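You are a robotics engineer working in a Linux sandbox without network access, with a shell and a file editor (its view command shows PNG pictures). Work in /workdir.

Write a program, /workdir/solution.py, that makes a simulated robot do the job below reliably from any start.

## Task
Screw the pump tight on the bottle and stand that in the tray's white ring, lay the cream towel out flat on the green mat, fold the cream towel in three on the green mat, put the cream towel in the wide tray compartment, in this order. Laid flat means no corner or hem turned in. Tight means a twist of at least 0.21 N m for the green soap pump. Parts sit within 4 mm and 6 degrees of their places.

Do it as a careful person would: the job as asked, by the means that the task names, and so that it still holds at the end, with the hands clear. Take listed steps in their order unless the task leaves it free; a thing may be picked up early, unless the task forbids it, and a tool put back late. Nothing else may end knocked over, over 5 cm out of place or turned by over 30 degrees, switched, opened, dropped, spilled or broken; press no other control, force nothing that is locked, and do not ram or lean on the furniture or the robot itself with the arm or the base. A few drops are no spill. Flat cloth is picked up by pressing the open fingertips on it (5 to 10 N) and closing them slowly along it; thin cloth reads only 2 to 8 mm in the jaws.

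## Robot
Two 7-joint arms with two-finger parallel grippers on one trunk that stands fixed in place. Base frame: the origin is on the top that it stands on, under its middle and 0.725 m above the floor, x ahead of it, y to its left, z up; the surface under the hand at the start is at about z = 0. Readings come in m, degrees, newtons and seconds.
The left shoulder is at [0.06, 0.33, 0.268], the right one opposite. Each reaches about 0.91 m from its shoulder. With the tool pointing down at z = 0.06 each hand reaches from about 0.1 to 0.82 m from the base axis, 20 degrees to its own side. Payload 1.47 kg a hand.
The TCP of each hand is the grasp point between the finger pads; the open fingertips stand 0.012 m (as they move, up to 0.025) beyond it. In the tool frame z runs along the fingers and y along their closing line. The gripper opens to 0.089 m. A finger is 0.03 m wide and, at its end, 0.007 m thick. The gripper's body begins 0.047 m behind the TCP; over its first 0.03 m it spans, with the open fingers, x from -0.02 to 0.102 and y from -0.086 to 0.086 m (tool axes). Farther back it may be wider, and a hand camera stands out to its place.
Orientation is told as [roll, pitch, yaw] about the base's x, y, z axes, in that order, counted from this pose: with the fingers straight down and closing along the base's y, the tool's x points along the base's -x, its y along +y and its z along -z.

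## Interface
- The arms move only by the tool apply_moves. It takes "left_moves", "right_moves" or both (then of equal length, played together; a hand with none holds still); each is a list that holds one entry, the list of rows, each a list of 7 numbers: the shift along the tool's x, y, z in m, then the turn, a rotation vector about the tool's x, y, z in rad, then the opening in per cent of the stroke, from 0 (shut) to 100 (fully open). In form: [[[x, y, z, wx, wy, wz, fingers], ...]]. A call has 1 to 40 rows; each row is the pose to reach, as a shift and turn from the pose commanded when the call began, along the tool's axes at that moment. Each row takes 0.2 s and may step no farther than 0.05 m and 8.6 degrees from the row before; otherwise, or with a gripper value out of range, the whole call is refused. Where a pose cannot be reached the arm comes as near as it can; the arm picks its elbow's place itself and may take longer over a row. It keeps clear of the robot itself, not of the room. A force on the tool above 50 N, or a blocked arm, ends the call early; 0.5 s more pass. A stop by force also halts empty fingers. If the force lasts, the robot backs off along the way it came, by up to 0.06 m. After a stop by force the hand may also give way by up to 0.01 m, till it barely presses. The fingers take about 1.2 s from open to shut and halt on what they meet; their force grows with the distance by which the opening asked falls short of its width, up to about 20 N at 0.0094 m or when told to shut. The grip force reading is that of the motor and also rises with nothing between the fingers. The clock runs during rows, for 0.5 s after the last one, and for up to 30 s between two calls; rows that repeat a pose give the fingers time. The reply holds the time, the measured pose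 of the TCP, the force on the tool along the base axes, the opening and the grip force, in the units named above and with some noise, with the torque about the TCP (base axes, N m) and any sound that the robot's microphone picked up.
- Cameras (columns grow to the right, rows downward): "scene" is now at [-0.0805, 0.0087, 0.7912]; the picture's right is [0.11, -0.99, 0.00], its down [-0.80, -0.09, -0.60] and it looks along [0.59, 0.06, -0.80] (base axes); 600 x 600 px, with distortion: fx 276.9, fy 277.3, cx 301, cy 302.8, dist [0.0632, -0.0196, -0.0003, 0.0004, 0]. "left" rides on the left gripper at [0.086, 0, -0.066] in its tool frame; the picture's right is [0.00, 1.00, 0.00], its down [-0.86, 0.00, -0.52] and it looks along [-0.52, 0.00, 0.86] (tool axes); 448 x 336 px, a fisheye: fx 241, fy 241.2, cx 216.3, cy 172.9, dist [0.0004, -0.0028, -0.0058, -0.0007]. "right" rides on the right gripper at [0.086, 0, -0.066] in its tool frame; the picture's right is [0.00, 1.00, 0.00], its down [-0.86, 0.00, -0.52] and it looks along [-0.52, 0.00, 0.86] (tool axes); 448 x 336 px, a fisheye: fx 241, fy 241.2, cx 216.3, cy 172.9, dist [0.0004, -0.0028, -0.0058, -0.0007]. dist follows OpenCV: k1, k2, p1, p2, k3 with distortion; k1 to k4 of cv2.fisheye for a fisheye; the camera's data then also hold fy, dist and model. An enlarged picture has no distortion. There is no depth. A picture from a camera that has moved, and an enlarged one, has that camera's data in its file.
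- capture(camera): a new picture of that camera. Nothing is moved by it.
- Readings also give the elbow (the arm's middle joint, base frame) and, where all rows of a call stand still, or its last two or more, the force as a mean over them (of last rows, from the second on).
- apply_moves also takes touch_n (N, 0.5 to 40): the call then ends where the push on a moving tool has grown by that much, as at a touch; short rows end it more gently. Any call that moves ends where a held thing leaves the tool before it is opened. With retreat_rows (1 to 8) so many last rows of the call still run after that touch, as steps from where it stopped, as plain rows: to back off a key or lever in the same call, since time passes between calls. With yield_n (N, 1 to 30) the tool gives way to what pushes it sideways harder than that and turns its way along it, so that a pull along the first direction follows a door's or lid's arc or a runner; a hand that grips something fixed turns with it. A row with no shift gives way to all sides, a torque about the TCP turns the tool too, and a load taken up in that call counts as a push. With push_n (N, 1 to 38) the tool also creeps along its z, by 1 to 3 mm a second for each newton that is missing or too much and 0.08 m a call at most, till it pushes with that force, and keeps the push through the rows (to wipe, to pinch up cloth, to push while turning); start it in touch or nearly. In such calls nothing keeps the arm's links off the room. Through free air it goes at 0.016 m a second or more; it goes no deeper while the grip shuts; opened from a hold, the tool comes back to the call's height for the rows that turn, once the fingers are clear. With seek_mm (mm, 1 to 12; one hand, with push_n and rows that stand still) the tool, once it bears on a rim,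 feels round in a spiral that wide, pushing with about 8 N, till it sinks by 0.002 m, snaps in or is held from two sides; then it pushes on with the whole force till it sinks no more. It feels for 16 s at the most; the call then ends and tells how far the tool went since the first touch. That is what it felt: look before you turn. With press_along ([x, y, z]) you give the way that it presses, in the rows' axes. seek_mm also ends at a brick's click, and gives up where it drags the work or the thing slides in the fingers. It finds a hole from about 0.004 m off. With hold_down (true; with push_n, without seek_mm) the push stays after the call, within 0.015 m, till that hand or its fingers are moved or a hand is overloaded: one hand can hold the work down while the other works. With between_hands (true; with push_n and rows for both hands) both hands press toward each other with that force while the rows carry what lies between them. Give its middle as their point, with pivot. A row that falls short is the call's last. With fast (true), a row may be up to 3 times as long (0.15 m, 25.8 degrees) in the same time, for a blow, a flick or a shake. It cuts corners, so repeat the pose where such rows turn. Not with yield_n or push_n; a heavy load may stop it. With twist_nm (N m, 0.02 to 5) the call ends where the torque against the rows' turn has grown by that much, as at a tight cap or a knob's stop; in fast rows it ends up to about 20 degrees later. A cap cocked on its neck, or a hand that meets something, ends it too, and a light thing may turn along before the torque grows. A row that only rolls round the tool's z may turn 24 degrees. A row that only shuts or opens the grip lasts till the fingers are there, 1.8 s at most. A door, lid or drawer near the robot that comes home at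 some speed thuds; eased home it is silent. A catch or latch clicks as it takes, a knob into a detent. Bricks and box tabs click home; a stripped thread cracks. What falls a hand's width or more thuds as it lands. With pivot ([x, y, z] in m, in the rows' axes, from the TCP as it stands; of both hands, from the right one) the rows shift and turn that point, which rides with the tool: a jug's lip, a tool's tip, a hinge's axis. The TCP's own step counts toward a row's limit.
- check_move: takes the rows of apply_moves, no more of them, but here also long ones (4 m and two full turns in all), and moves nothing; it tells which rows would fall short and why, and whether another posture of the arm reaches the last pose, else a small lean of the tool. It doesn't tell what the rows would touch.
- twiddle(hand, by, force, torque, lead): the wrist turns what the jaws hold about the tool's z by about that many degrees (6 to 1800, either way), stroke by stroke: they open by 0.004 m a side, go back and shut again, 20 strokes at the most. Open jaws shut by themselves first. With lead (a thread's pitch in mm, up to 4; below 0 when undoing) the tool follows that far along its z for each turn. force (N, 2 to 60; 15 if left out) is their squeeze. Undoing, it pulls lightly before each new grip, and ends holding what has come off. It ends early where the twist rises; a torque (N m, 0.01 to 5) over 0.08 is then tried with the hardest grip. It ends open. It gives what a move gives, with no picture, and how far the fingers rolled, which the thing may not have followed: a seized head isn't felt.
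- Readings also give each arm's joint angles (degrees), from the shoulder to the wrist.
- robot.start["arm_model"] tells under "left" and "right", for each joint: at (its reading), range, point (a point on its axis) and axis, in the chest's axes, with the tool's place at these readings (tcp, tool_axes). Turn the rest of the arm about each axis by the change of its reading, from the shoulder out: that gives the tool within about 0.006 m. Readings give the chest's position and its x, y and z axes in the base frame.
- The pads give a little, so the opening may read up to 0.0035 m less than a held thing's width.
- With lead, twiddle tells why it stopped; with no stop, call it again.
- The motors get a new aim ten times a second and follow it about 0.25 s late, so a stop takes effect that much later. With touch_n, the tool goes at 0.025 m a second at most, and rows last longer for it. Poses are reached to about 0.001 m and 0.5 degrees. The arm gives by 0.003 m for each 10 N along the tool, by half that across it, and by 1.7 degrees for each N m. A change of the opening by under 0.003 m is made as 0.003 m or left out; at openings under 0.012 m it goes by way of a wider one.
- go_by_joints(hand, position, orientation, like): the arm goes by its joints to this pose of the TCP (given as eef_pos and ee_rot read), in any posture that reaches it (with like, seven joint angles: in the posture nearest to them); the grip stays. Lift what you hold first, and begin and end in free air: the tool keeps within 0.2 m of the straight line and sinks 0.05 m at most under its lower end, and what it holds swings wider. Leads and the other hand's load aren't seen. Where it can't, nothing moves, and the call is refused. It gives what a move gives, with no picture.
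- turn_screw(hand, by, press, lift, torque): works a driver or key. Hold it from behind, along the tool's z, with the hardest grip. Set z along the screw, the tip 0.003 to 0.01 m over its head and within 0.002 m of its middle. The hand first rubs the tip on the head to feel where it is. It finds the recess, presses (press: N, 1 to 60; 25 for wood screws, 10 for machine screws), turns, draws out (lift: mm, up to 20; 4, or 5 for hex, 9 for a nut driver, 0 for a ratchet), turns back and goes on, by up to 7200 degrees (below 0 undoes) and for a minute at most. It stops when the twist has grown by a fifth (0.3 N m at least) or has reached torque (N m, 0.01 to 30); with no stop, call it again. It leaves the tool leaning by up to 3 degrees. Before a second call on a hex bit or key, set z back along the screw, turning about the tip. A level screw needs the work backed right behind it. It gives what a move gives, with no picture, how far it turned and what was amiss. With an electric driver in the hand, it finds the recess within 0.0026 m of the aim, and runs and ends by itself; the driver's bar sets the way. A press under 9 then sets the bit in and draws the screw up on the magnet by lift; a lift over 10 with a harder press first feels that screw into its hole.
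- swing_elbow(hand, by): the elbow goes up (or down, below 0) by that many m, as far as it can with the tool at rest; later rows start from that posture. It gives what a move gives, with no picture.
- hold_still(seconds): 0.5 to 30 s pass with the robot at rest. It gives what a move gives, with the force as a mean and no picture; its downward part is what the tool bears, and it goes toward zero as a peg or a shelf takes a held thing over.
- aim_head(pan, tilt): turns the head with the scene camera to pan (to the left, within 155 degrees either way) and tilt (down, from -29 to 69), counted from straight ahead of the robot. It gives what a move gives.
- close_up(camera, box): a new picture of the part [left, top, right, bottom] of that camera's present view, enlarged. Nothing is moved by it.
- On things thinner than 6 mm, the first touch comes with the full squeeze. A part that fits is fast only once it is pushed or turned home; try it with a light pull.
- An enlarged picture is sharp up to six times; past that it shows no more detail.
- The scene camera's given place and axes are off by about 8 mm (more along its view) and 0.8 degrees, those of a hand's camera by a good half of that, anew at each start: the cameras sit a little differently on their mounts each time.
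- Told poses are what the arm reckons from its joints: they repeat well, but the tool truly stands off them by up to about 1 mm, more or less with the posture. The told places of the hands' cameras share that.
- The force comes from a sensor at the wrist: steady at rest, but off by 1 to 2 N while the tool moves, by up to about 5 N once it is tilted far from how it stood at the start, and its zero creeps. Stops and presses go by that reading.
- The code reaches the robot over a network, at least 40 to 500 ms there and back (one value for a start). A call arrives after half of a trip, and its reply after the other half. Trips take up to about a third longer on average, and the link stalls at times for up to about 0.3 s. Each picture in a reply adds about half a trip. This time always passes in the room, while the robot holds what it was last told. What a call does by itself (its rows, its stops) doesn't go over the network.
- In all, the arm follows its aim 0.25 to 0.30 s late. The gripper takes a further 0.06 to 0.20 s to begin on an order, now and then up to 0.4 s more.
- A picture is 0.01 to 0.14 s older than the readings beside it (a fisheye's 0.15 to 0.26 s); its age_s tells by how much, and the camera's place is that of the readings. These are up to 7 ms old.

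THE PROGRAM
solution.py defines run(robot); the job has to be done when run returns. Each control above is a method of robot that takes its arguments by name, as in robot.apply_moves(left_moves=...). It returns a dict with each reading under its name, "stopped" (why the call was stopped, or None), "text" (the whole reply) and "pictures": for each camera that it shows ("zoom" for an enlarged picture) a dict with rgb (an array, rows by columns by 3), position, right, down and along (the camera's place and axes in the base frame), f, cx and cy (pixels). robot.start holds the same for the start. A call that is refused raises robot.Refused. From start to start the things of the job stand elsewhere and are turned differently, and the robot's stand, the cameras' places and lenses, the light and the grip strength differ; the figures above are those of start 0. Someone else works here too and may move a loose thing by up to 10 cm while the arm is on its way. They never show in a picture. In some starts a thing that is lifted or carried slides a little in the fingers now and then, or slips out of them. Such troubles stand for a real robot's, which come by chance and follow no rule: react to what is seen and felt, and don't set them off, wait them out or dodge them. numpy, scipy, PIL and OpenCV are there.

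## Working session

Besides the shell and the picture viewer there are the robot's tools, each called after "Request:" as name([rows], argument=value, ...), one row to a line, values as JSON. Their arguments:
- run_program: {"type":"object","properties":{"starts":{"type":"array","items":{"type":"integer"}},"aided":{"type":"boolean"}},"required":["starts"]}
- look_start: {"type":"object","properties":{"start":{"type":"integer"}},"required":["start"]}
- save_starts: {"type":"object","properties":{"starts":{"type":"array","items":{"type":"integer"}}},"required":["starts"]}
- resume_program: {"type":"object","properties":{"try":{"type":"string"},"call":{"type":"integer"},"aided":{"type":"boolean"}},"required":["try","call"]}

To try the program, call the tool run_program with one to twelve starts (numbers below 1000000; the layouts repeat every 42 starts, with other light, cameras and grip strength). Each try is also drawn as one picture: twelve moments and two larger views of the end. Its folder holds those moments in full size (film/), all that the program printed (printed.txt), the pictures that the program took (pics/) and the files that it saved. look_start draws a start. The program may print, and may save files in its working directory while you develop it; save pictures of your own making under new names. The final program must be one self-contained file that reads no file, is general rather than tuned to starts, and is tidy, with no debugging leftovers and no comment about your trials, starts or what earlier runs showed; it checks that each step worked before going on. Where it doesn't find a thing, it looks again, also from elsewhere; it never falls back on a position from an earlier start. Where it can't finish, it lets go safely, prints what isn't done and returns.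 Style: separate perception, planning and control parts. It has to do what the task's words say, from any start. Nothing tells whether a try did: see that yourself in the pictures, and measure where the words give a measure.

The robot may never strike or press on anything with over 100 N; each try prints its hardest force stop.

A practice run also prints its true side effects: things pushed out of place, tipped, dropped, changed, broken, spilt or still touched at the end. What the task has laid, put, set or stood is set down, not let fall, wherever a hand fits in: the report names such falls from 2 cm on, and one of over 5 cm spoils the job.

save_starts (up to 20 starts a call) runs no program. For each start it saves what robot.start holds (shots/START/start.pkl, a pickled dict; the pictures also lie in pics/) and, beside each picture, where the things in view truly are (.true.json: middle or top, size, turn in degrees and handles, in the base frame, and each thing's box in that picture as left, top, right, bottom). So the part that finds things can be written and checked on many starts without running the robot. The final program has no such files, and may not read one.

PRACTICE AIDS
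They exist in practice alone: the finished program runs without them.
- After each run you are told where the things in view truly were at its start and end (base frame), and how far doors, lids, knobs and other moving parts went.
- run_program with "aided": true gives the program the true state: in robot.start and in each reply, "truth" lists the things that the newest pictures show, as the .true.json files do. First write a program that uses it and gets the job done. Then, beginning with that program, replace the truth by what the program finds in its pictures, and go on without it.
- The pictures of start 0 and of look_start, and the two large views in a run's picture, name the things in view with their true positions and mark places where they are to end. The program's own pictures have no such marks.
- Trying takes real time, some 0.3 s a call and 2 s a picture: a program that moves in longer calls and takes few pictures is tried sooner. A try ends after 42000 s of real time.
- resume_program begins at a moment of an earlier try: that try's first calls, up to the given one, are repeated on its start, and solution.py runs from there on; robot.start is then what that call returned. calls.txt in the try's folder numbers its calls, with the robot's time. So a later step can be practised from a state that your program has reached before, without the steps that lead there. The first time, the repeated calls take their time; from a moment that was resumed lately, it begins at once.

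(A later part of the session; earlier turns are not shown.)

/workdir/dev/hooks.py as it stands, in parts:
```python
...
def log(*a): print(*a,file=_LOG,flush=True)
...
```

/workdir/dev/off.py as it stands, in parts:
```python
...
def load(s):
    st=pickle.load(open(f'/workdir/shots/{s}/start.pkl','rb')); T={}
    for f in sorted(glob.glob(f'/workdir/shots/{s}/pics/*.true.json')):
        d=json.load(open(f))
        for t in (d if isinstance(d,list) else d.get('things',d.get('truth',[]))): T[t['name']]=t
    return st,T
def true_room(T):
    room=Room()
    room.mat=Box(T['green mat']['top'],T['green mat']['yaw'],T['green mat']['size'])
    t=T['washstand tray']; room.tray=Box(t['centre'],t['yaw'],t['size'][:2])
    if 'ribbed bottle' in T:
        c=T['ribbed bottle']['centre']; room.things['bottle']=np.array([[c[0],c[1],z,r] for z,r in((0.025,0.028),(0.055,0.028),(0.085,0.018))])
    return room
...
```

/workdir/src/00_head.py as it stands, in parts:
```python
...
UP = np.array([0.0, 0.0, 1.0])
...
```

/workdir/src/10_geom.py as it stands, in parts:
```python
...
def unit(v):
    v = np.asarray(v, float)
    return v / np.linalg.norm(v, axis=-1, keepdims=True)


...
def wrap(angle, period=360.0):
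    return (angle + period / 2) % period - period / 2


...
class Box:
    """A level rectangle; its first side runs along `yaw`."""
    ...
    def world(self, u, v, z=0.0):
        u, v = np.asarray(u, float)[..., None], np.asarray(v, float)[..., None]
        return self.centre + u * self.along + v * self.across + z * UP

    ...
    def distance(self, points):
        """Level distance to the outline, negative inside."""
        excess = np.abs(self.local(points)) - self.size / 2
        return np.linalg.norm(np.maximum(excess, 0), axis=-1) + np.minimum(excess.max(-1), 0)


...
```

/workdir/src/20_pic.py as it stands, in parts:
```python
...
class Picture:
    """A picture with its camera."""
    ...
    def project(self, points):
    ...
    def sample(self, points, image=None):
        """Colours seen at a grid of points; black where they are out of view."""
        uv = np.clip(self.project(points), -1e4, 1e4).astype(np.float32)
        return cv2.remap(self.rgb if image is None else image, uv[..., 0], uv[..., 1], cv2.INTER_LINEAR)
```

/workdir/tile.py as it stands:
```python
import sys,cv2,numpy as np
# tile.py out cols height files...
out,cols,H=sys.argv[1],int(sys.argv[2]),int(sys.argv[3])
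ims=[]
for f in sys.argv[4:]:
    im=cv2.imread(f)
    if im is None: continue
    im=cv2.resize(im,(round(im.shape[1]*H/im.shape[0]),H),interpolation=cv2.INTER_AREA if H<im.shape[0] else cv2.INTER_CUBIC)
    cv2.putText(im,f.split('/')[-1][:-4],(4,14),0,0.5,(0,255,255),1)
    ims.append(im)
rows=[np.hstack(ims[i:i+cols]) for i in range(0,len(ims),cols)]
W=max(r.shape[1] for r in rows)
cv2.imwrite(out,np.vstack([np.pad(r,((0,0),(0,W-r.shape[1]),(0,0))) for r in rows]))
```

View /workdir/v/a.png

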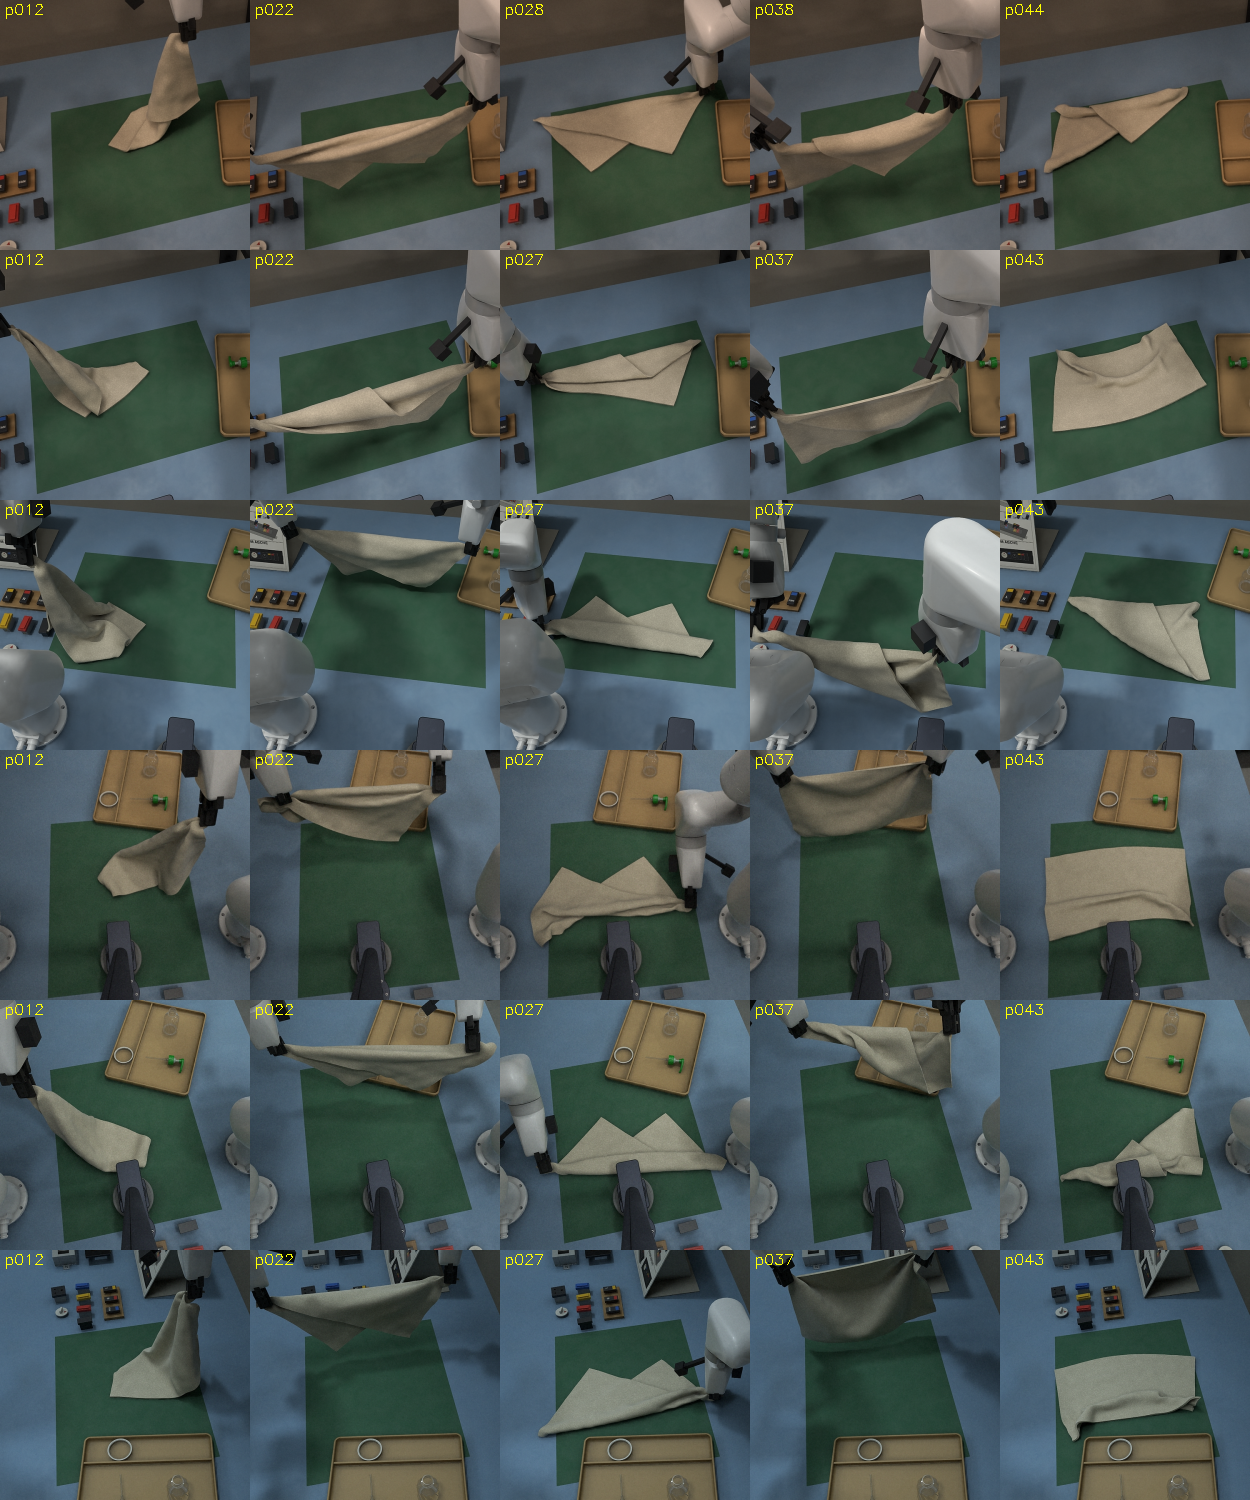

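```bash
cd /workdir; for s in 2 1 11; do grep ' t=' runs/011_start$s/log.txt | tail -1 | cut -c1-60; done; sed -n '/NOTE M free/,$p' runs/011_start1/log.txt | grep -v towel | cut -c1-170; grep -B3 -m1 'stops so far' runs/011_start0/log.txt | cut -c1-200;  python3 tile.py v/a.png 3 448 runs/011_start{0,17,11}/p027.png runs/011_start{1,16,11}/p043.png
```

```text
#43 go_by  t=121.5/871 r p=[0.3611,-0.3301,0.3989] r=[0.0,0.
#42 go_by  t=107.0/931 r p=[0.3614,-0.3299,0.3994] r=[-0.1,0
#42 go_by  t=121.0/925 r p=[0.3619,-0.3298,0.3991] r=[-0.2,0
NOTE M free None
#27 close_up {'camera': 'scene', 'box': [180, 199, 403, 423]}
#28 go_by  t=72.0/600 l p=[0.2526,0.138,0.12] r=[-0.1,0.3,-153.1] F=[0.0,0.2,0.1] T=[-0.02,0.01,-0.01] g=0.0625/0.1
#29 capture {'camera': 'left'}
   corner [0.275 0.149 0.   ] -153.14450274696534
#30 apply  t=73.3/614 l p=[0.2522,0.1377,0.0447] r=[0.0,-0.5,-153.1] F=[-0.1,0.0,-0.1] T=[-0.02,0.0,0.0] g=0.0713/0.1
#31 apply {'touch_n': 3} t=75.2/634 l p=[0.2535,0.1374,0.0221] r=[0.1,-0.1,-153.3] F=[-0.2,0.1,1.8] T=[0.02,0.05,0.0] g=0.0715/0.9
      >> ["stopped in row 4 (left hand): the force on the tool changed by as much as was asked; the commanded pose now lies on the row's line, as far along as the tool go
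#32 apply {'push_n': 8,'press_along': [0.0017453283658983086,-0.0017453257076118665,0.9999969538288952]} t=79.2/679 l p=[0.2542,0.1369,0.0279] r=[0.2,0.0,-152.9] F=[-1.1,
#33 apply  t=80.0/691 l p=[0.2536,0.1368,0.0367] r=[0.1,0.0,-152.9] F=[-0.1,-0.1,-0.5] T=[-0.04,0.03,0.04] g=0.0044/27.9
#34 apply  t=84.0/742 l p=[0.2149,0.1357,0.3309] r=[-36.6,28.2,-58.0] F=[0.6,0.4,-0.8] T=[-0.09,0.08,-0.05] g=0.004/27.6
#34 apply  t=84.0/742 r p=[0.2152,-0.165,0.3303] r=[36.6,28.3,57.8] F=[0.1,1.1,-1.0] T=[-0.05,0.07,0.16] g=0.0059/17.1
#35 apply {'touch_n': 3} t=86.6/773 l p=[0.2144,0.166,0.3299] r=[-36.7,27.9,-57.8] F=[0.8,-2.7,-0.8] T=[-0.12,0.08,-0.04] g=0.004/27.9
#35 apply {'touch_n': 3} t=86.6/773 r p=[0.2143,-0.1964,0.3299] r=[36.6,28.1,57.4] F=[0.1,3.4,-1.0] T=[0.05,0.07,0.1] g=0.0059/17.5
      >> ["stopped in row 10 (left hand): the force on the tool changed by as much as was asked; the commanded pose now lies on the row's line, as far along as the tool g
NOTE stretched 0.3624000137969092
#36 apply  t=90.0/815 l p=[0.3722,0.1608,0.2804] r=[0.3,0.4,-48.3] F=[0.1,-0.3,-0.4] T=[-0.1,0.09,-0.01] g=0.004/27.9
#36 apply  t=90.0/815 r p=[0.3732,-0.1899,0.2803] r=[-0.1,0.2,48.1] F=[-0.5,0.7,-0.6] T=[-0.01,-0.03,0.01] g=0.0055/17.2
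NOTE hanging 0.3624000137969092
#37 close_up {'camera': 'scene', 'box': [180, 199, 403, 423]}
#38 apply  t=95.1/872 l p=[0.1134,0.1583,0.0343] r=[-36.6,27.8,-57.3] F=[1.6,0.5,2.5] T=[-0.09,0.03,0.06] g=0.004/27.6
#38 apply  t=95.1/872 r p=[0.1147,-0.1896,0.0353] r=[36.6,27.9,57.5] F=[2.1,1.2,5.7] T=[0.03,-0.03,0.05] g=0.0048/28.0
NOTE laid 0.3624000137969092
#39 apply  t=98.5/908 l p=[0.1133,0.1585,0.0344] r=[-36.7,27.8,-57.5] F=[0.3,-0.2,1.3] T=[-0.05,0.13,0.02] g=0.0625/0.0
#39 apply  t=98.5/908 r p=[0.1144,-0.1896,0.0366] r=[36.6,27.8,57.5] F=[-0.2,0.9,1.6] T=[-0.08,0.06,0.08] g=0.0625/0.1
#40 apply  t=99.7/915 l p=[0.1137,0.1586,0.124] r=[-36.4,27.7,-57.3] F=[0.6,0.7,-0.6] T=[-0.08,0.1,0.07] g=0.0616/0.1
#40 apply  t=99.7/915 r p=[0.1132,-0.19,0.1232] r=[36.4,27.7,57.3] F=[0.0,0.8,-0.8] T=[-0.07,0.06,0.08] g=0.062/0.1
#41 go_by  t=103.4/923 l p=[0.3621,0.3302,0.3988] r=[-0.1,0.0,180.0] F=[0.1,-0.1,-0.1] T=[0.01,0.03,0.0] g=0.0616/0.0
#42 go_by  t=107.0/931 r p=[0.3614,-0.3299,0.3994] r=[-0.1,0.0,179.8] F=[-0.3,0.2,-0.1] T=[-0.03,-0.03,0.01] g=0.062/0.0
NOTE free None
#43 close_up {'camera': 'scene', 'box': [180, 199, 403, 423]}
#22 close_up {'camera': 'scene', 'box': [151, 232, 372, 454]}
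#23 apply  t=71.4/505 l p=[0.27,0.4008,0.0598] r=[-17.5,17.2,-46.0] F=[0.5,0.5,5.1] T=[-0.05,0.09,-0.03] g=0.0048/19.8
#23 apply  t=71.4/505 r p=[0.2645,-0.0585,0.0524] r=[0.0,0.0,-106.6] F=[-0.3,0.4,-0.4] T=[-0.02,-0.02,0.02] g=0.0063/5.1
      >> ['stops so far: 1, the hardest at 63 N', 'stopped in row 18 (left hand): the force on the tool passed its limit at 63 N (the readings are from after the stop); the commanded pose is now the m
```

View /workdir/v/a.png

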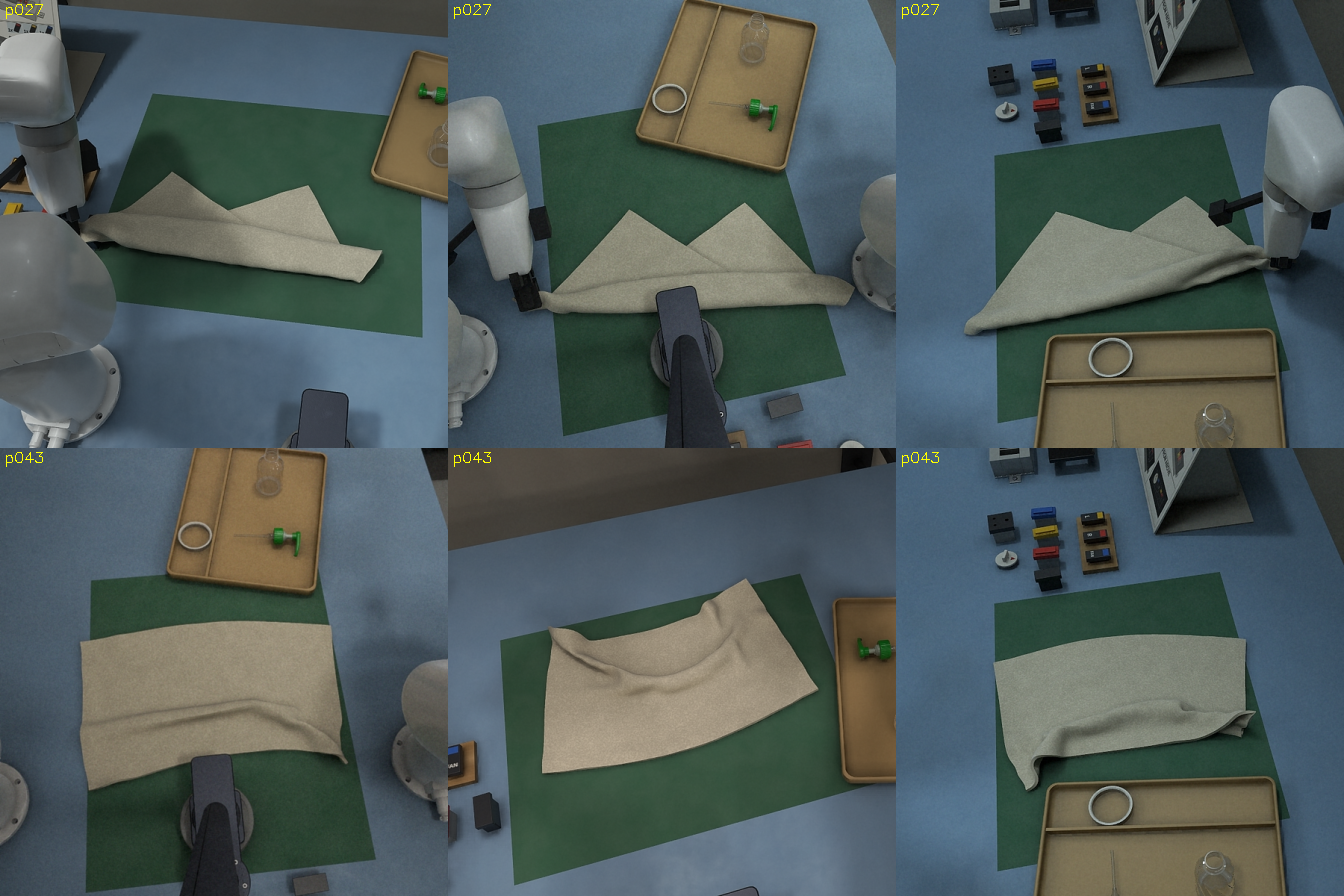

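```bash
cd /workdir; cat > /tmp/c1.py <<'EOF'
exec(open('/workdir/dev/off.py').read())
rows=[]
for s in range(60):
    st,T=load(s); room=true_room(T); mat,tray=room.mat,room.tray
    for cam in('scene','left','right'):
        p=Picture(st['pictures'][cam]); 
        def col(P,q=None):
            uv=p.project(P); ok=(uv[:,0]>20)&(uv[:,1]>20)&(uv[:,0]<p.rgb.shape[1]-20)&(uv[:,1]<p.rgb.shape[0]*(0.7 if cam!='scene' else 1))
            if ok.mean()<0.6: return np.full(3,np.nan)
            c=p.sample(P[ok][None])[0].astype(float); return np.median(c,0)
        u,v=[a.ravel() for a in np.meshgrid(np.linspace(-.45,.45,15),np.linspace(-.45,.45,15))]
        M=mat.world(u*.5,v*.4); tc=np.array(T['cream towel']['centre']) if 'cream towel' in T else None
        if tc is None: continue
        M=M[(tray.distance(M)>0.01)&(np.linalg.norm(M[:,:2]-tc[:2],axis=1)>0.15)]
        O=mat.world(u*.75,v*.65); O=O[(mat.distance(O)>0.02)&(tray.distance(O)>0.02)]
        r=[col(M),col(O),col(tray.world(u*.22,v*.28,0.005)),col(tc+np.stack([u*.08,v*.08,0*u+0.01],1))]
        rows.append((s,cam,np.array(r)))
L=np.log(np.array([r[2] for r in rows])+1); ch=np.stack([L[...,0]-L[...,1],L[...,2]-L[...,1],L[...,1]],-1)
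for i,n in enumerate(['mat','table','tray','towel']):
    print(n,'abs',np.nanpercentile(ch[:,i],[5,25,50,75,95],axis=0).T.round(2).tolist())
    if i: print('   rel mat',np.nanpercentile(ch[:,i]-ch[:,0],[5,25,50,75,95],axis=0).T.round(2).tolist())
print(set(tuple(load(s)[1]['green mat']['size']) for s in range(60)), set(load(s)[1]['green mat']['top'][2] for s in range(60)))
print([(s,load(s)[1]['green mat']['top'][:2],load(s)[1]['washstand tray']['centre'][:2],load(s)[1]['washstand tray']['yaw']) for s in (0,42,1,43,2,44)])
print([load(s)[0]['head pan, tilt'] for s in range(0,42)])
EOF
python3 /tmp/c1.py
```

```text
mat abs [[-0.52, -0.48, -0.45, -0.42, -0.37], [-0.3, -0.27, -0.23, -0.21, -0.16], [4.11, 4.22, 4.29, 4.37, 4.49]]
table abs [[-0.27, -0.23, -0.21, -0.19, -0.14], [0.1, 0.13, 0.16, 0.19, 0.23], [4.36, 4.49, 4.56, 4.63, 4.74]]
   rel mat [[0.21, 0.23, 0.24, 0.25, 0.27], [0.36, 0.39, 0.4, 0.41, 0.42], [0.21, 0.24, 0.28, 0.33, 0.36]]
tray abs [[0.08, 0.13, 0.16, 0.18, 0.22], [-0.43, -0.39, -0.36, -0.32, -0.26], [4.34, 4.48, 4.62, 4.74, 4.9]]
   rel mat [[0.59, 0.6, 0.61, 0.62, 0.64], [-0.16, -0.14, -0.13, -0.11, -0.07], [0.05, 0.2, 0.27, 0.36, 0.5]]
towel abs [[-0.04, 0.0, 0.03, 0.05, 0.09], [-0.18, -0.16, -0.13, -0.1, -0.05], [4.52, 4.73, 4.88, 4.98, 5.13]]
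   rel mat [[0.45, 0.47, 0.48, 0.49, 0.5], [0.09, 0.1, 0.1, 0.12, 0.13], [0.36, 0.5, 0.59, 0.65, 0.69]]
{(0.5, 0.4)} {0.0}
[(0, [0.385, 0.12], [0.563, -0.204], 77.0), (42, [0.385, 0.12], [0.563, -0.204], 77.0), (1, [0.18, -0.015], [0.544, -0.109], -104.0), (43, [0.18, -0.015], [0.544, -0.109], -104.0), (2, [0.385, 0.02], [0.34, -0.32], -10.0), (44, [0.385, 0.02], [0.341, -0.32], -10.0)]
[[6.2, 53.4], [-6.6, 65.2], [-14.7, 60.7], [-9.4, 67.0], [-1.0, 58.6], [-7.0, 65.8], [-13.7, 63.0], [-12.1, 68.8], [-6.6, 59.5], [-14.0, 60.2], [-1.6, 67.3], [-11.3, 58.3], [-18.9, 62.7], [3.1, 60.8], [-11.3, 59.4], [-8.6, 65.9], [-17.3, 60.7], [-11.1, 66.5], [-12.5, 59.1], [-6.4, 66.5], [-17.2, 53.0], [-17.1, 65.2], [-9.0, 56.8], [-17.0, 68.8], [-11.0, 67.7], [-4.9, 55.9], [-11.1, 58.8], [-9.8, 66.2], [-14.9, 61.8], [-28.5, 55.2], [-16.6, 60.8], [-1.2, 56.5], [-10.0, 58.8], [1.3, 55.4], [-8.3, 58.7], [11.6, 65.1], [-12.4, 65.4], [-15.0, 60.9], [5.2, 58.8], [-17.9, 57.8], [3.8, 57.5], [-7.4, 66.5]]
```

```bash
cd /workdir; cat > src/20_pic.py <<'EOF'
# ---------------------------------------------------------------- perception: pictures

# Hues of the surfaces under neutral light, as log(red / green) and log(blue / green).
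MAT, TABLE, TRAY, TOWEL, WHITE, PUMP, OTHER_HUE = range(7)
HUES = np.array([(-0.42, -0.22), (-0.20, 0.16), (0.155, -0.345), (0.03, -0.125), (0.0, 0.01), (-1.0, -0.9)])


def hue_of(rgb):
    level = np.log(np.asarray(rgb, np.float32) + 3.0)
    return np.stack([level[..., 0] - level[..., 1], level[..., 2] - level[..., 1]], -1)


def colour_cast(rgb, guess):
    """The shift of hue that the light and the camera add, judged from the mat and the table."""
    smooth = cv2.blur(rgb, (5, 5))[::4, ::4]
    hues = hue_of(smooth[smooth.max(-1) > 35])
    cast = np.array(guess, float)
    for radius in (0.17, 0.12, 0.08, 0.06):
        offsets = (hues[:, None] - cast - HUES[[MAT, TABLE]]).reshape(-1, 2)
        near = offsets[np.linalg.norm(offsets, axis=1) < radius]
        if len(near) < 0.06 * smooth[..., 0].size:
            return np.array(guess, float)
        cast += np.median(near, axis=0)
    return cast


class Picture:
    """A picture with its camera."""

    def __init__(self, data, cast=(0.0, 0.0)):
        self.data, self.cast = data, np.asarray(cast, np.float32)
        self.rgb, self.f = data["rgb"], data["f"]
        self.position = np.asarray(data["position"], float)
        self.axes = np.array([data["right"], data["down"], data["along"]], float).T
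        self.focal = np.array([data["f"], data.get("fy", data["f"])])
        self.middle = np.array([data["cx"], data["cy"]])
        self.dist, self.fisheye = data.get("dist"), data.get("model") == "fisheye"

    def placed(self, position, axes):
        place = {"position": position, "right": axes[:, 0], "down": axes[:, 1], "along": axes[:, 2]}
        return Picture({**self.data, **place}, self.cast)

    def carried(self, change, shift):
        """The same camera after a rigid motion."""
        return self.placed(change @ self.position + shift, change @ self.axes)

    def project(self, points):
        x, y, z = np.moveaxis((np.asarray(points, float) - self.position) @ self.axes, -1, 0)
        k = self.dist
        if self.fisheye:
            radius = np.hypot(x, y) + 1e-12
            angle = np.arctan2(radius, z)
            square = np.minimum(angle, 1.3) ** 2
            scale = angle * (1 + square * (k[0] + square * (k[1] + square * (k[2] + square * k[3])))) / radius
            u, v = x * scale, y * scale
        else:
            u, v = x / np.maximum(z, 1e-3), y / np.maximum(z, 1e-3)
            if k is not None:
                square = np.minimum(u * u + v * v, 2.5)
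                scale = 1 + square * (k[0] + square * (k[1] + square * k[4]))
                u, v = (u * scale + 2 * k[2] * u * v + k[3] * (square + 2 * u * u),
                        v * scale + 2 * k[3] * u * v + k[2] * (square + 2 * v * v))
        return np.stack([u, v], -1) * self.focal + self.middle

    def sample(self, points, image=None):
        """Values seen at a grid of points; zero where they are out of view."""
        uv = np.clip(self.project(points), -1e4, 1e4).astype(np.float32)
        image = self.rgb.astype(np.float32) if image is None else image
        return cv2.remap(image, uv[..., 0], uv[..., 1], cv2.INTER_LINEAR)

    def hues(self, colours):
        return hue_of(colours) - self.cast

    def surfaces(self, colours):
        """Which surface each colour belongs to."""
        hues = self.hues(colours)
        distance = np.linalg.norm(hues[..., None, :] - HUES, axis=-1)
        kind = np.where((distance.min(-1) < 0.16) & (colours.max(-1) > 24), distance.argmin(-1), OTHER_HUE)
        return np.where((hues[..., 0] < -0.62) & (hues[..., 1] < -0.55) & (colours[..., 1] > 18), PUMP, kind)


class TopView:
    """A picture laid on a level plane: rows run along x, columns along y."""

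    def __init__(self, picture, centre, radius, cell, height=0.0):
        self.picture, self.cell = picture, cell
        ticks = np.arange(-round(radius / cell), round(radius / cell) + 1) * cell
        self.origin = np.array([centre[0] + ticks[0], centre[1] + ticks[0], height])
        self.points = self.place(np.stack(np.indices((len(ticks), len(ticks))), -1))
        self.colours = picture.sample(self.points, cv2.GaussianBlur(picture.rgb.astype(np.float32), (0, 0), 0.8))
        self.kind = picture.surfaces(self.colours)

    def place(self, cells):
        cells = np.asarray(cells, float)
        return self.origin + np.concatenate([cells * self.cell, 0 * cells[..., :1]], -1)

    def at(self, field, points):
        cells = (np.asarray(points)[..., :2] - self.origin[:2]) / self.cell
        return ndimage.map_coordinates(field, np.moveaxis(cells, -1, 0), order=1)


EOF
cat > src/21_scene.py <<'EOF'
# ---------------------------------------------------------------- perception: the mat, the tray and the cameras

MAT_SIZE = np.array([0.5, 0.4])
TRAY_SIZE = np.array([0.26, 0.32])
TRAY_HEIGHT = 0.02
TRAY_FLOOR = 0.005
MOUNT_ERROR = {"scene": (0.008, 0.014), "left": (0.0045, 0.008), "right": (0.0045, 0.008)}
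ARM_ERROR = (0.0005, 0.001)


def find_rectangle(pictures, size, height, inside, outside):
    """The rectangle that best parts one surface from those around it, and the share of it that was seen."""
    cell, votes = 0.005, 0.0
    for picture in pictures:
        view = TopView(picture, [0.35, 0.0], 0.8, cell, height)
        votes = votes + np.float32(view.kind == inside) - np.float32(np.isin(view.kind, outside))
    votes = np.clip(votes, -1, 1).astype(np.float32)
    offsets = np.stack(np.indices((141, 141)), -1) * cell - 0.35
    found = []
    for yaw in range(0, 180, 3):
        depth = Box([0, 0], yaw, size).distance(offsets)
        shape = np.float32(depth < 0) - np.float32((depth >= 0) & (depth < 0.03))
        score = cv2.filter2D(votes, -1, shape, borderType=cv2.BORDER_CONSTANT)
        found.append((score.max(), yaw, np.unravel_index(score.argmax(), score.shape)))
    _, yaw, peak = max(found)
    box = Box(view.place(peak), yaw, size)
    return box, float(np.mean(votes[box.distance(view.points) < 0]))


def sides(box):
    """Middle, outward normal and length of each side."""
    return [(box.centre + sign * normal * depth / 2, sign * normal, length) for sign in (1, -1)
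            for normal, depth, length in ((box.along, *box.size), (box.across, *box.size[::-1]))]


def edge_points(picture, middle, normal, length, reach, inside, outside):
    """Points along a side, within `reach` of it, where one surface gives way to another."""
    along = np.linspace(-0.5, 0.5, 31)[:, None, None] * (length - 0.035) * np.cross(UP, normal)
    across = np.linspace(-1, 1, 61)[:, None] * (reach + 0.008) * normal
    grid = middle + along + across
    colours = sum(picture.sample(grid + np.cross(UP, normal) * shift) for shift in (-0.003, 0, 0.003)) / 3
    kind, span, points = picture.surfaces(colours), int(round(30 * 0.008 / (reach + 0.008))), []
    for row, kinds, line in zip(colours, kind, grid):
        fit = np.cumsum(kinds == inside) - np.cumsum(np.isin(kinds, outside))
        k = int(np.mean(np.flatnonzero(fit == fit.max())))
        if not span <= k < len(row) - span:
            continue
        before, after = slice(k - span, k - span // 2), slice(k + span // 2 + 1, k + span + 1)
        if np.all(kinds[before] == inside) and np.all(np.isin(kinds[after], outside)):
            a, b = row[before].mean(0), row[after].mean(0)
            share = (row[k - span:k + span + 1] - b) @ (a - b) / ((a - b) @ (a - b))
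            points.append(line[k - span] + (line[1] - line[0]) * (share.sum() - 0.5))
    return np.array(points).reshape(-1, 3)


def corrected(picture, mount, error):
    """The picture with its camera shifted and turned by an error that is given in the mount's axes."""
    change = Rotation.from_rotvec(mount @ error[3:]).as_matrix()
    return picture.placed(picture.position + mount @ error[:3], change @ picture.axes)


def calibrate(shots, mat):
    """Fits the mat's place and each camera's mounting error to the mat's edges in (camera, mount, picture) shots."""
    cameras = list(MOUNT_ERROR)
    spread = np.concatenate([[0.05, 0.05, 5.0]] + [np.repeat(MOUNT_ERROR[c], 3) for c in cameras]
                            + [np.repeat(ARM_ERROR, 3)] * len(shots))

    def unpack(x):
        x = x * spread
        errors = x[3:].reshape(-1, 6)
        placed = [corrected(picture, mount, errors[cameras.index(camera)] + errors[3 + i])
                  for i, (camera, mount, picture) in enumerate(shots)]
        return Box(mat.centre[:2] + x[:2], mat.yaw + x[2], mat.size), dict(zip(cameras, errors)), placed

    def misses(x, rays):
        box, _, placed = unpack(x)
        out = [x]
        for picture, seen in zip(placed, rays):
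            for (middle, normal, _), ray in zip(sides(box), seen):
                plane = unit(np.cross(middle - picture.position, np.cross(UP, normal)))
                miss = ray @ picture.axes.T @ plane / 0.0012
                out.append(miss / (1 + miss ** 2 / 4) ** 0.35)
        return np.concatenate(out)

    x = np.zeros(len(spread))
    for reach in (0.035, 0.012, 0.006):
        box, _, placed = unpack(x)
        rays = [[unit(edge_points(p, *side, reach, MAT, [TABLE]) - p.position) @ p.axes for side in sides(box)]
                for p in placed]
        x = optimize.least_squares(misses, x, args=(rays,), max_nfev=12).x
    return unpack(x)[:2]


def refine_tray(pictures, tray):
    """Fits the tray to its outline, which is the top of a wall seen from within and the foot of one seen from outside."""
    for reach in (0.016, 0.006):
        rows, misses = [np.diag([0.02, 0.02, 0.002])], [np.zeros(3)]
        for picture, (middle, normal, length) in itertools.product(pictures, sides(tray)):
            height = 0.0 if (picture.position - middle) @ normal > 0 else TRAY_HEIGHT
            points = edge_points(picture, middle + UP * height, normal, length - 0.02, reach, TRAY, [MAT, TABLE])
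            lever = np.cross(points - tray.centre, normal)[:, 2]
            rows.append(np.column_stack([np.tile(normal[:2], (len(points), 1)), lever]))
            misses.append((points - middle) @ normal)
        rows, misses = np.vstack(rows), np.concatenate(misses)
        step = optimize.least_squares(lambda x: rows @ x - misses, np.zeros(3), loss="soft_l1", f_scale=0.001).x
        tray = Box(tray.centre[:2] + step[:2], tray.yaw + np.degrees(step[2]), tray.size)
    return tray


EOF
cat > /tmp/p1.py <<'EOF'
exec(open('/workdir/dev/off.py').read())
import time
for s in map(int,sys.argv[1:]):
    st,T=load(s); room=true_room(T); t0=time.time()
    pics={c:Picture(d,colour_cast(d['rgb'],(0,0))) for c,d in st['pictures'].items()}
    mat,a=find_rectangle(pics.values(),MAT_SIZE,0,MAT,[TABLE]); tray,b=find_rectangle(pics.values(),TRAY_SIZE,0.012,TRAY,[MAT,TABLE])
    t1=time.time()
    mat2,err=calibrate([(c,p.axes,p) for c,p in pics.items()],mat)
    tr=refine_tray([corrected(p,p.axes,err[c]) for c,p in pics.items()],tray)
    d=lambda x,y:f'{1000*(x.centre-y.centre)[0]:5.1f} {1000*(x.centre-y.centre)[1]:5.1f} {wrap(x.yaw-y.yaw,180):5.1f}'
    print(s,'mat',d(mat,room.mat),f'{a:.2f} >',d(mat2,room.mat),'| tray',d(tray,room.tray),f'{b:.2f} >',d(tr,room.tray),f'{t1-t0:.1f} {time.time()-t1:.1f}',pics['scene'].cast.round(2),flush=True)
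EOF
(python3 /tmp/p1.py $(seq 0 2 41) > /tmp/o1 2>&1 &  python3 /tmp/p1.py $(seq 1 2 41) > /tmp/o2 2>&1; wait); cat /tmp/o1 /tmp/o2
```

```text
0 mat  -0.0   0.0   0.0 0.71 >   2.1   1.2   0.1 | tray   2.0  -1.0   1.0 0.96 >   4.8   1.1  -0.3 1.1 2.3 [-0.03 -0.  ]
2 mat   5.0   0.0   0.0 0.72 >  -0.5   2.2   0.2 | tray   5.0  -0.0   1.0 0.87 >   0.6   0.8  -0.4 1.0 1.2 [ 0.14 -0.1 ]
4 mat   5.0   5.0   0.0 0.75 >   1.2  -2.3   0.2 | tray   7.0   0.0   0.0 0.94 >   2.0  -5.5   0.3 1.1 1.8 [ 0.06 -0.04]
6 mat   5.0   5.0   0.0 0.81 >   3.7   4.1  -0.0 | tray   8.0   1.0   1.0 0.97 >   2.2   1.4   0.2 1.1 1.5 [ 0.01 -0.02]
8 mat  -0.0   5.0   0.0 0.72 >  -1.7  -0.1  -0.2 | tray   2.0  -5.0  -1.0 0.97 >  -3.0  -2.4   0.2 0.9 2.2 [ 0.02 -0.01]
10 mat -10.0   5.0   0.0 0.64 >   0.7   1.3   0.1 | tray   2.0   2.0   1.0 0.97 >   3.8   1.0   0.2 1.4 1.0 [-0.01 -0.  ]
12 mat  10.0  20.0   0.0 0.70 >  -3.4  -0.3  -0.2 | tray   6.0  12.0  -2.0 0.96 >  -3.7  -4.3  -1.2 1.2 1.7 [-0.06  0.04]
14 mat  -5.0   5.0   0.0 0.52 >  -5.3   3.0  -0.0 | tray  -5.0  -4.0   1.0 0.94 >  -3.7   2.1   0.1 1.1 0.8 [ 0.12 -0.1 ]
16 mat  -0.0   5.0   0.0 0.76 >  -2.5  -2.3  -0.3 | tray  -1.0  -2.0  -3.0 0.82 >  -4.4  -4.7  -0.8 1.0 2.8 [ 0.04 -0.03]
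18 mat  10.0   5.0   0.0 0.73 >   0.6   0.1  -0.2 | tray   6.0  -1.0  -1.0 0.96 >   2.1  -3.0  -0.9 1.1 2.4 [0.05 0.  ]
20 mat   5.0   0.0   0.0 0.76 >  -0.0   0.8  -0.2 | tray   1.0   1.0   1.0 0.92 >  -1.0  -0.1  -0.4 1.1 1.4 [-0.04  0.06]
22 mat  -0.0  10.0   0.0 0.72 >   3.4   2.8  -0.1 | tray   1.0   8.0  -1.0 0.96 >   4.5   1.6  -0.4 1.1 1.4 [-0.01  0.02]
24 mat   5.0   5.0   0.0 0.62 >   0.8  -0.1  -0.1 | tray   2.0   2.0  -1.0 0.98 >   4.6  -1.0  -0.5 1.1 1.1 [-0.03  0.01]
26 mat   5.0  10.0   0.0 0.43 >   0.6   3.8  -0.2 | tray  -1.0   2.0   1.0 0.95 >  -0.3   1.2  -0.6 1.2 1.3 [ 0.09 -0.08]
28 mat  -0.0  -0.0   0.0 0.62 >   1.4  -0.4  -0.2 | tray   3.0   1.0   0.0 0.97 >   0.2  -4.5  -0.8 1.1 1.2 [-0.06  0.01]
30 mat -10.0  15.0   0.0 0.71 >  -7.1  -2.6  -0.1 | tray  -7.0  -1.0   0.0 0.92 >  -6.1  -2.5  -0.3 1.2 1.1 [ 0.02 -0.05]
32 mat  -0.0  10.0   0.0 0.75 >   0.6   0.1   0.1 | tray   1.0   2.0   1.0 0.97 >   1.0  -3.4   0.2 1.0 1.7 [ 0.   -0.05]
34 mat   5.0   0.0   0.0 0.66 >   3.1  -0.5   0.1 | tray   7.0  -1.0  -1.0 0.96 >   5.0  -0.4  -0.6 1.1 1.4 [-0.02  0.04]
36 mat  -5.0  -5.0   0.0 0.59 >  -1.3  -1.7   0.2 | tray  -6.0  -3.0   1.0 0.96 >   1.1  -1.3  -0.8 1.1 0.8 [-0.01  0.  ]
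38 mat  -5.0  -5.0   0.0 0.58 >   1.2  -2.1  -0.5 | tray  -3.0  -2.0   0.0 0.95 >   4.2   0.7  -0.5 1.1 0.8 [0.01 0.03]
40 mat  10.0   0.0   0.0 0.66 >   2.0  -4.4  -0.1 | tray   8.0  -7.0   0.0 0.98 >   5.9  -5.9  -0.5 1.2 0.8 [-0.02  0.02]
1 mat  10.0  15.0   0.0 0.60 >   3.2   2.1   0.0 | tray   1.0   4.0   2.0 0.97 >   7.7   0.8   0.5 1.1 0.8 [ 0.03 -0.04]
3 mat  10.0   5.0   0.0 0.62 >   4.1   3.5   0.2 | tray   3.0  12.0  -1.0 0.96 >   9.5   4.4   0.2 1.1 0.8 [-0.02 -0.02]
5 mat  10.0  15.0   0.0 0.62 >  -3.4   0.8  -0.2 | tray   6.0  -1.0   2.0 0.98 >   0.7  -2.5  -0.1 1.2 1.1 [ 0.   -0.07]
7 mat  10.0  10.0   0.0 0.63 >   0.8   1.9  -0.1 | tray   1.0  -1.0   2.0 0.97 >  -0.3  -5.3  -0.0 1.1 1.1 [ 0.   -0.03]
9 mat   5.0   0.0   0.0 0.59 >  -1.5  -3.1  -0.0 | tray   7.0  -4.0  -2.0 0.95 >  -1.3  -6.5   0.3 1.2 1.1 [ 0.1  -0.12]
11 mat   5.0   0.0   0.0 0.51 >  -0.4  -0.5   0.0 | tray   3.0  -2.0   0.0 0.44 >   1.0  -0.3  -0.2 0.9 0.7 [ 0.11 -0.14]
13 mat  10.0   5.0   0.0 0.70 >   4.9  -0.4   0.1 | tray   9.0  -2.0  -2.0 0.91 >   5.6  -1.1  -0.3 1.3 1.5 [ 0.02 -0.05]
15 mat  -0.0   5.0   0.0 0.66 >   2.6   3.2   0.1 | tray  -4.0   0.0   0.0 0.95 >   7.8   1.3  -0.1 1.1 1.3 [-0.01  0.  ]
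17 mat  -5.0  -5.0   0.0 0.56 >  -4.0  -2.1   0.2 | tray  -6.0  -1.0  -1.0 0.97 >   1.9  -4.5  -0.4 1.1 0.7 [-0.04 -0.  ]
19 mat  -0.0   5.0   0.0 0.61 >  -2.6   2.8  -0.3 | tray  -4.0   2.0  -1.0 0.97 >  -1.7   0.3  -1.1 1.1 0.9 [-0.02 -0.03]
21 mat -10.0   0.0   0.0 0.74 >   3.1   0.8   0.2 | tray  -7.0   0.0   1.0 0.94 >   2.2  -2.8   0.6 1.1 1.8 [-0.02 -0.02]
23 mat  -5.0   5.0   0.0 0.64 >   2.8  -4.1   0.3 | tray   5.0   0.0  -1.0 0.97 >   6.6  -1.6   0.0 1.1 0.9 [-0.03  0.04]
25 mat   5.0  -5.0   0.0 0.73 >   0.8  -0.9  -0.1 | tray  -3.0  -1.0  -1.0 0.96 >   2.4  -4.0  -1.0 1.0 1.6 [-0.05  0.04]
27 mat 215.0 -55.0 -21.0 0.03 > 214.9  -3.6   0.1 | tray  -2.0   1.0   0.0 0.94 >   6.6  -8.7  -0.2 1.1 1.2 [ 0.13 -0.09]
29 mat  -5.0  -0.0   0.0 0.32 >  -5.3   1.4  -0.1 | tray   3.0  16.0   2.0 -0.02 >  -7.4  -6.5  -0.6 1.2 1.1 [ 0.13 -0.11]
31 mat   5.0   5.0   0.0 0.72 >   5.0  -0.5  -0.1 | tray   2.0   5.0   2.0 0.96 >   8.8  -3.2  -0.6 1.3 1.1 [-0.01 -0.01]
33 mat  10.0   0.0   0.0 0.68 >   4.0  -2.1  -0.0 | tray   4.0  -3.0   1.0 0.97 >   8.2  -3.9  -0.5 1.1 1.6 [-0.01  0.  ]
35 mat  -5.0   5.0   0.0 0.63 >  -0.1  -2.8   0.0 | tray  -3.0  -3.0   1.0 0.97 >   3.5  -5.6   0.3 1.1 1.1 [-0.01 -0.03]
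37 mat  -0.0   0.0   0.0 0.68 >  -0.2  -4.3  -0.1 | tray   5.0  -1.0   2.0 0.93 >   1.3  -8.3  -0.3 1.2 1.2 [ 0. -0.]
39 mat  15.0   0.0   0.0 0.69 >   5.0  -3.2   0.3 | tray  11.0  -0.0   1.0 0.94 >   6.5  -4.9   0.1 1.1 1.6 [ 0.05 -0.05]
41 mat  25.0  -5.0   0.0 0.67 >  -0.3  -1.2  -0.1 | tray   5.0  -2.0  -1.0 0.97 >   2.4  -1.4   0.4 1.0 1.1 [-0.06  0.04]
```

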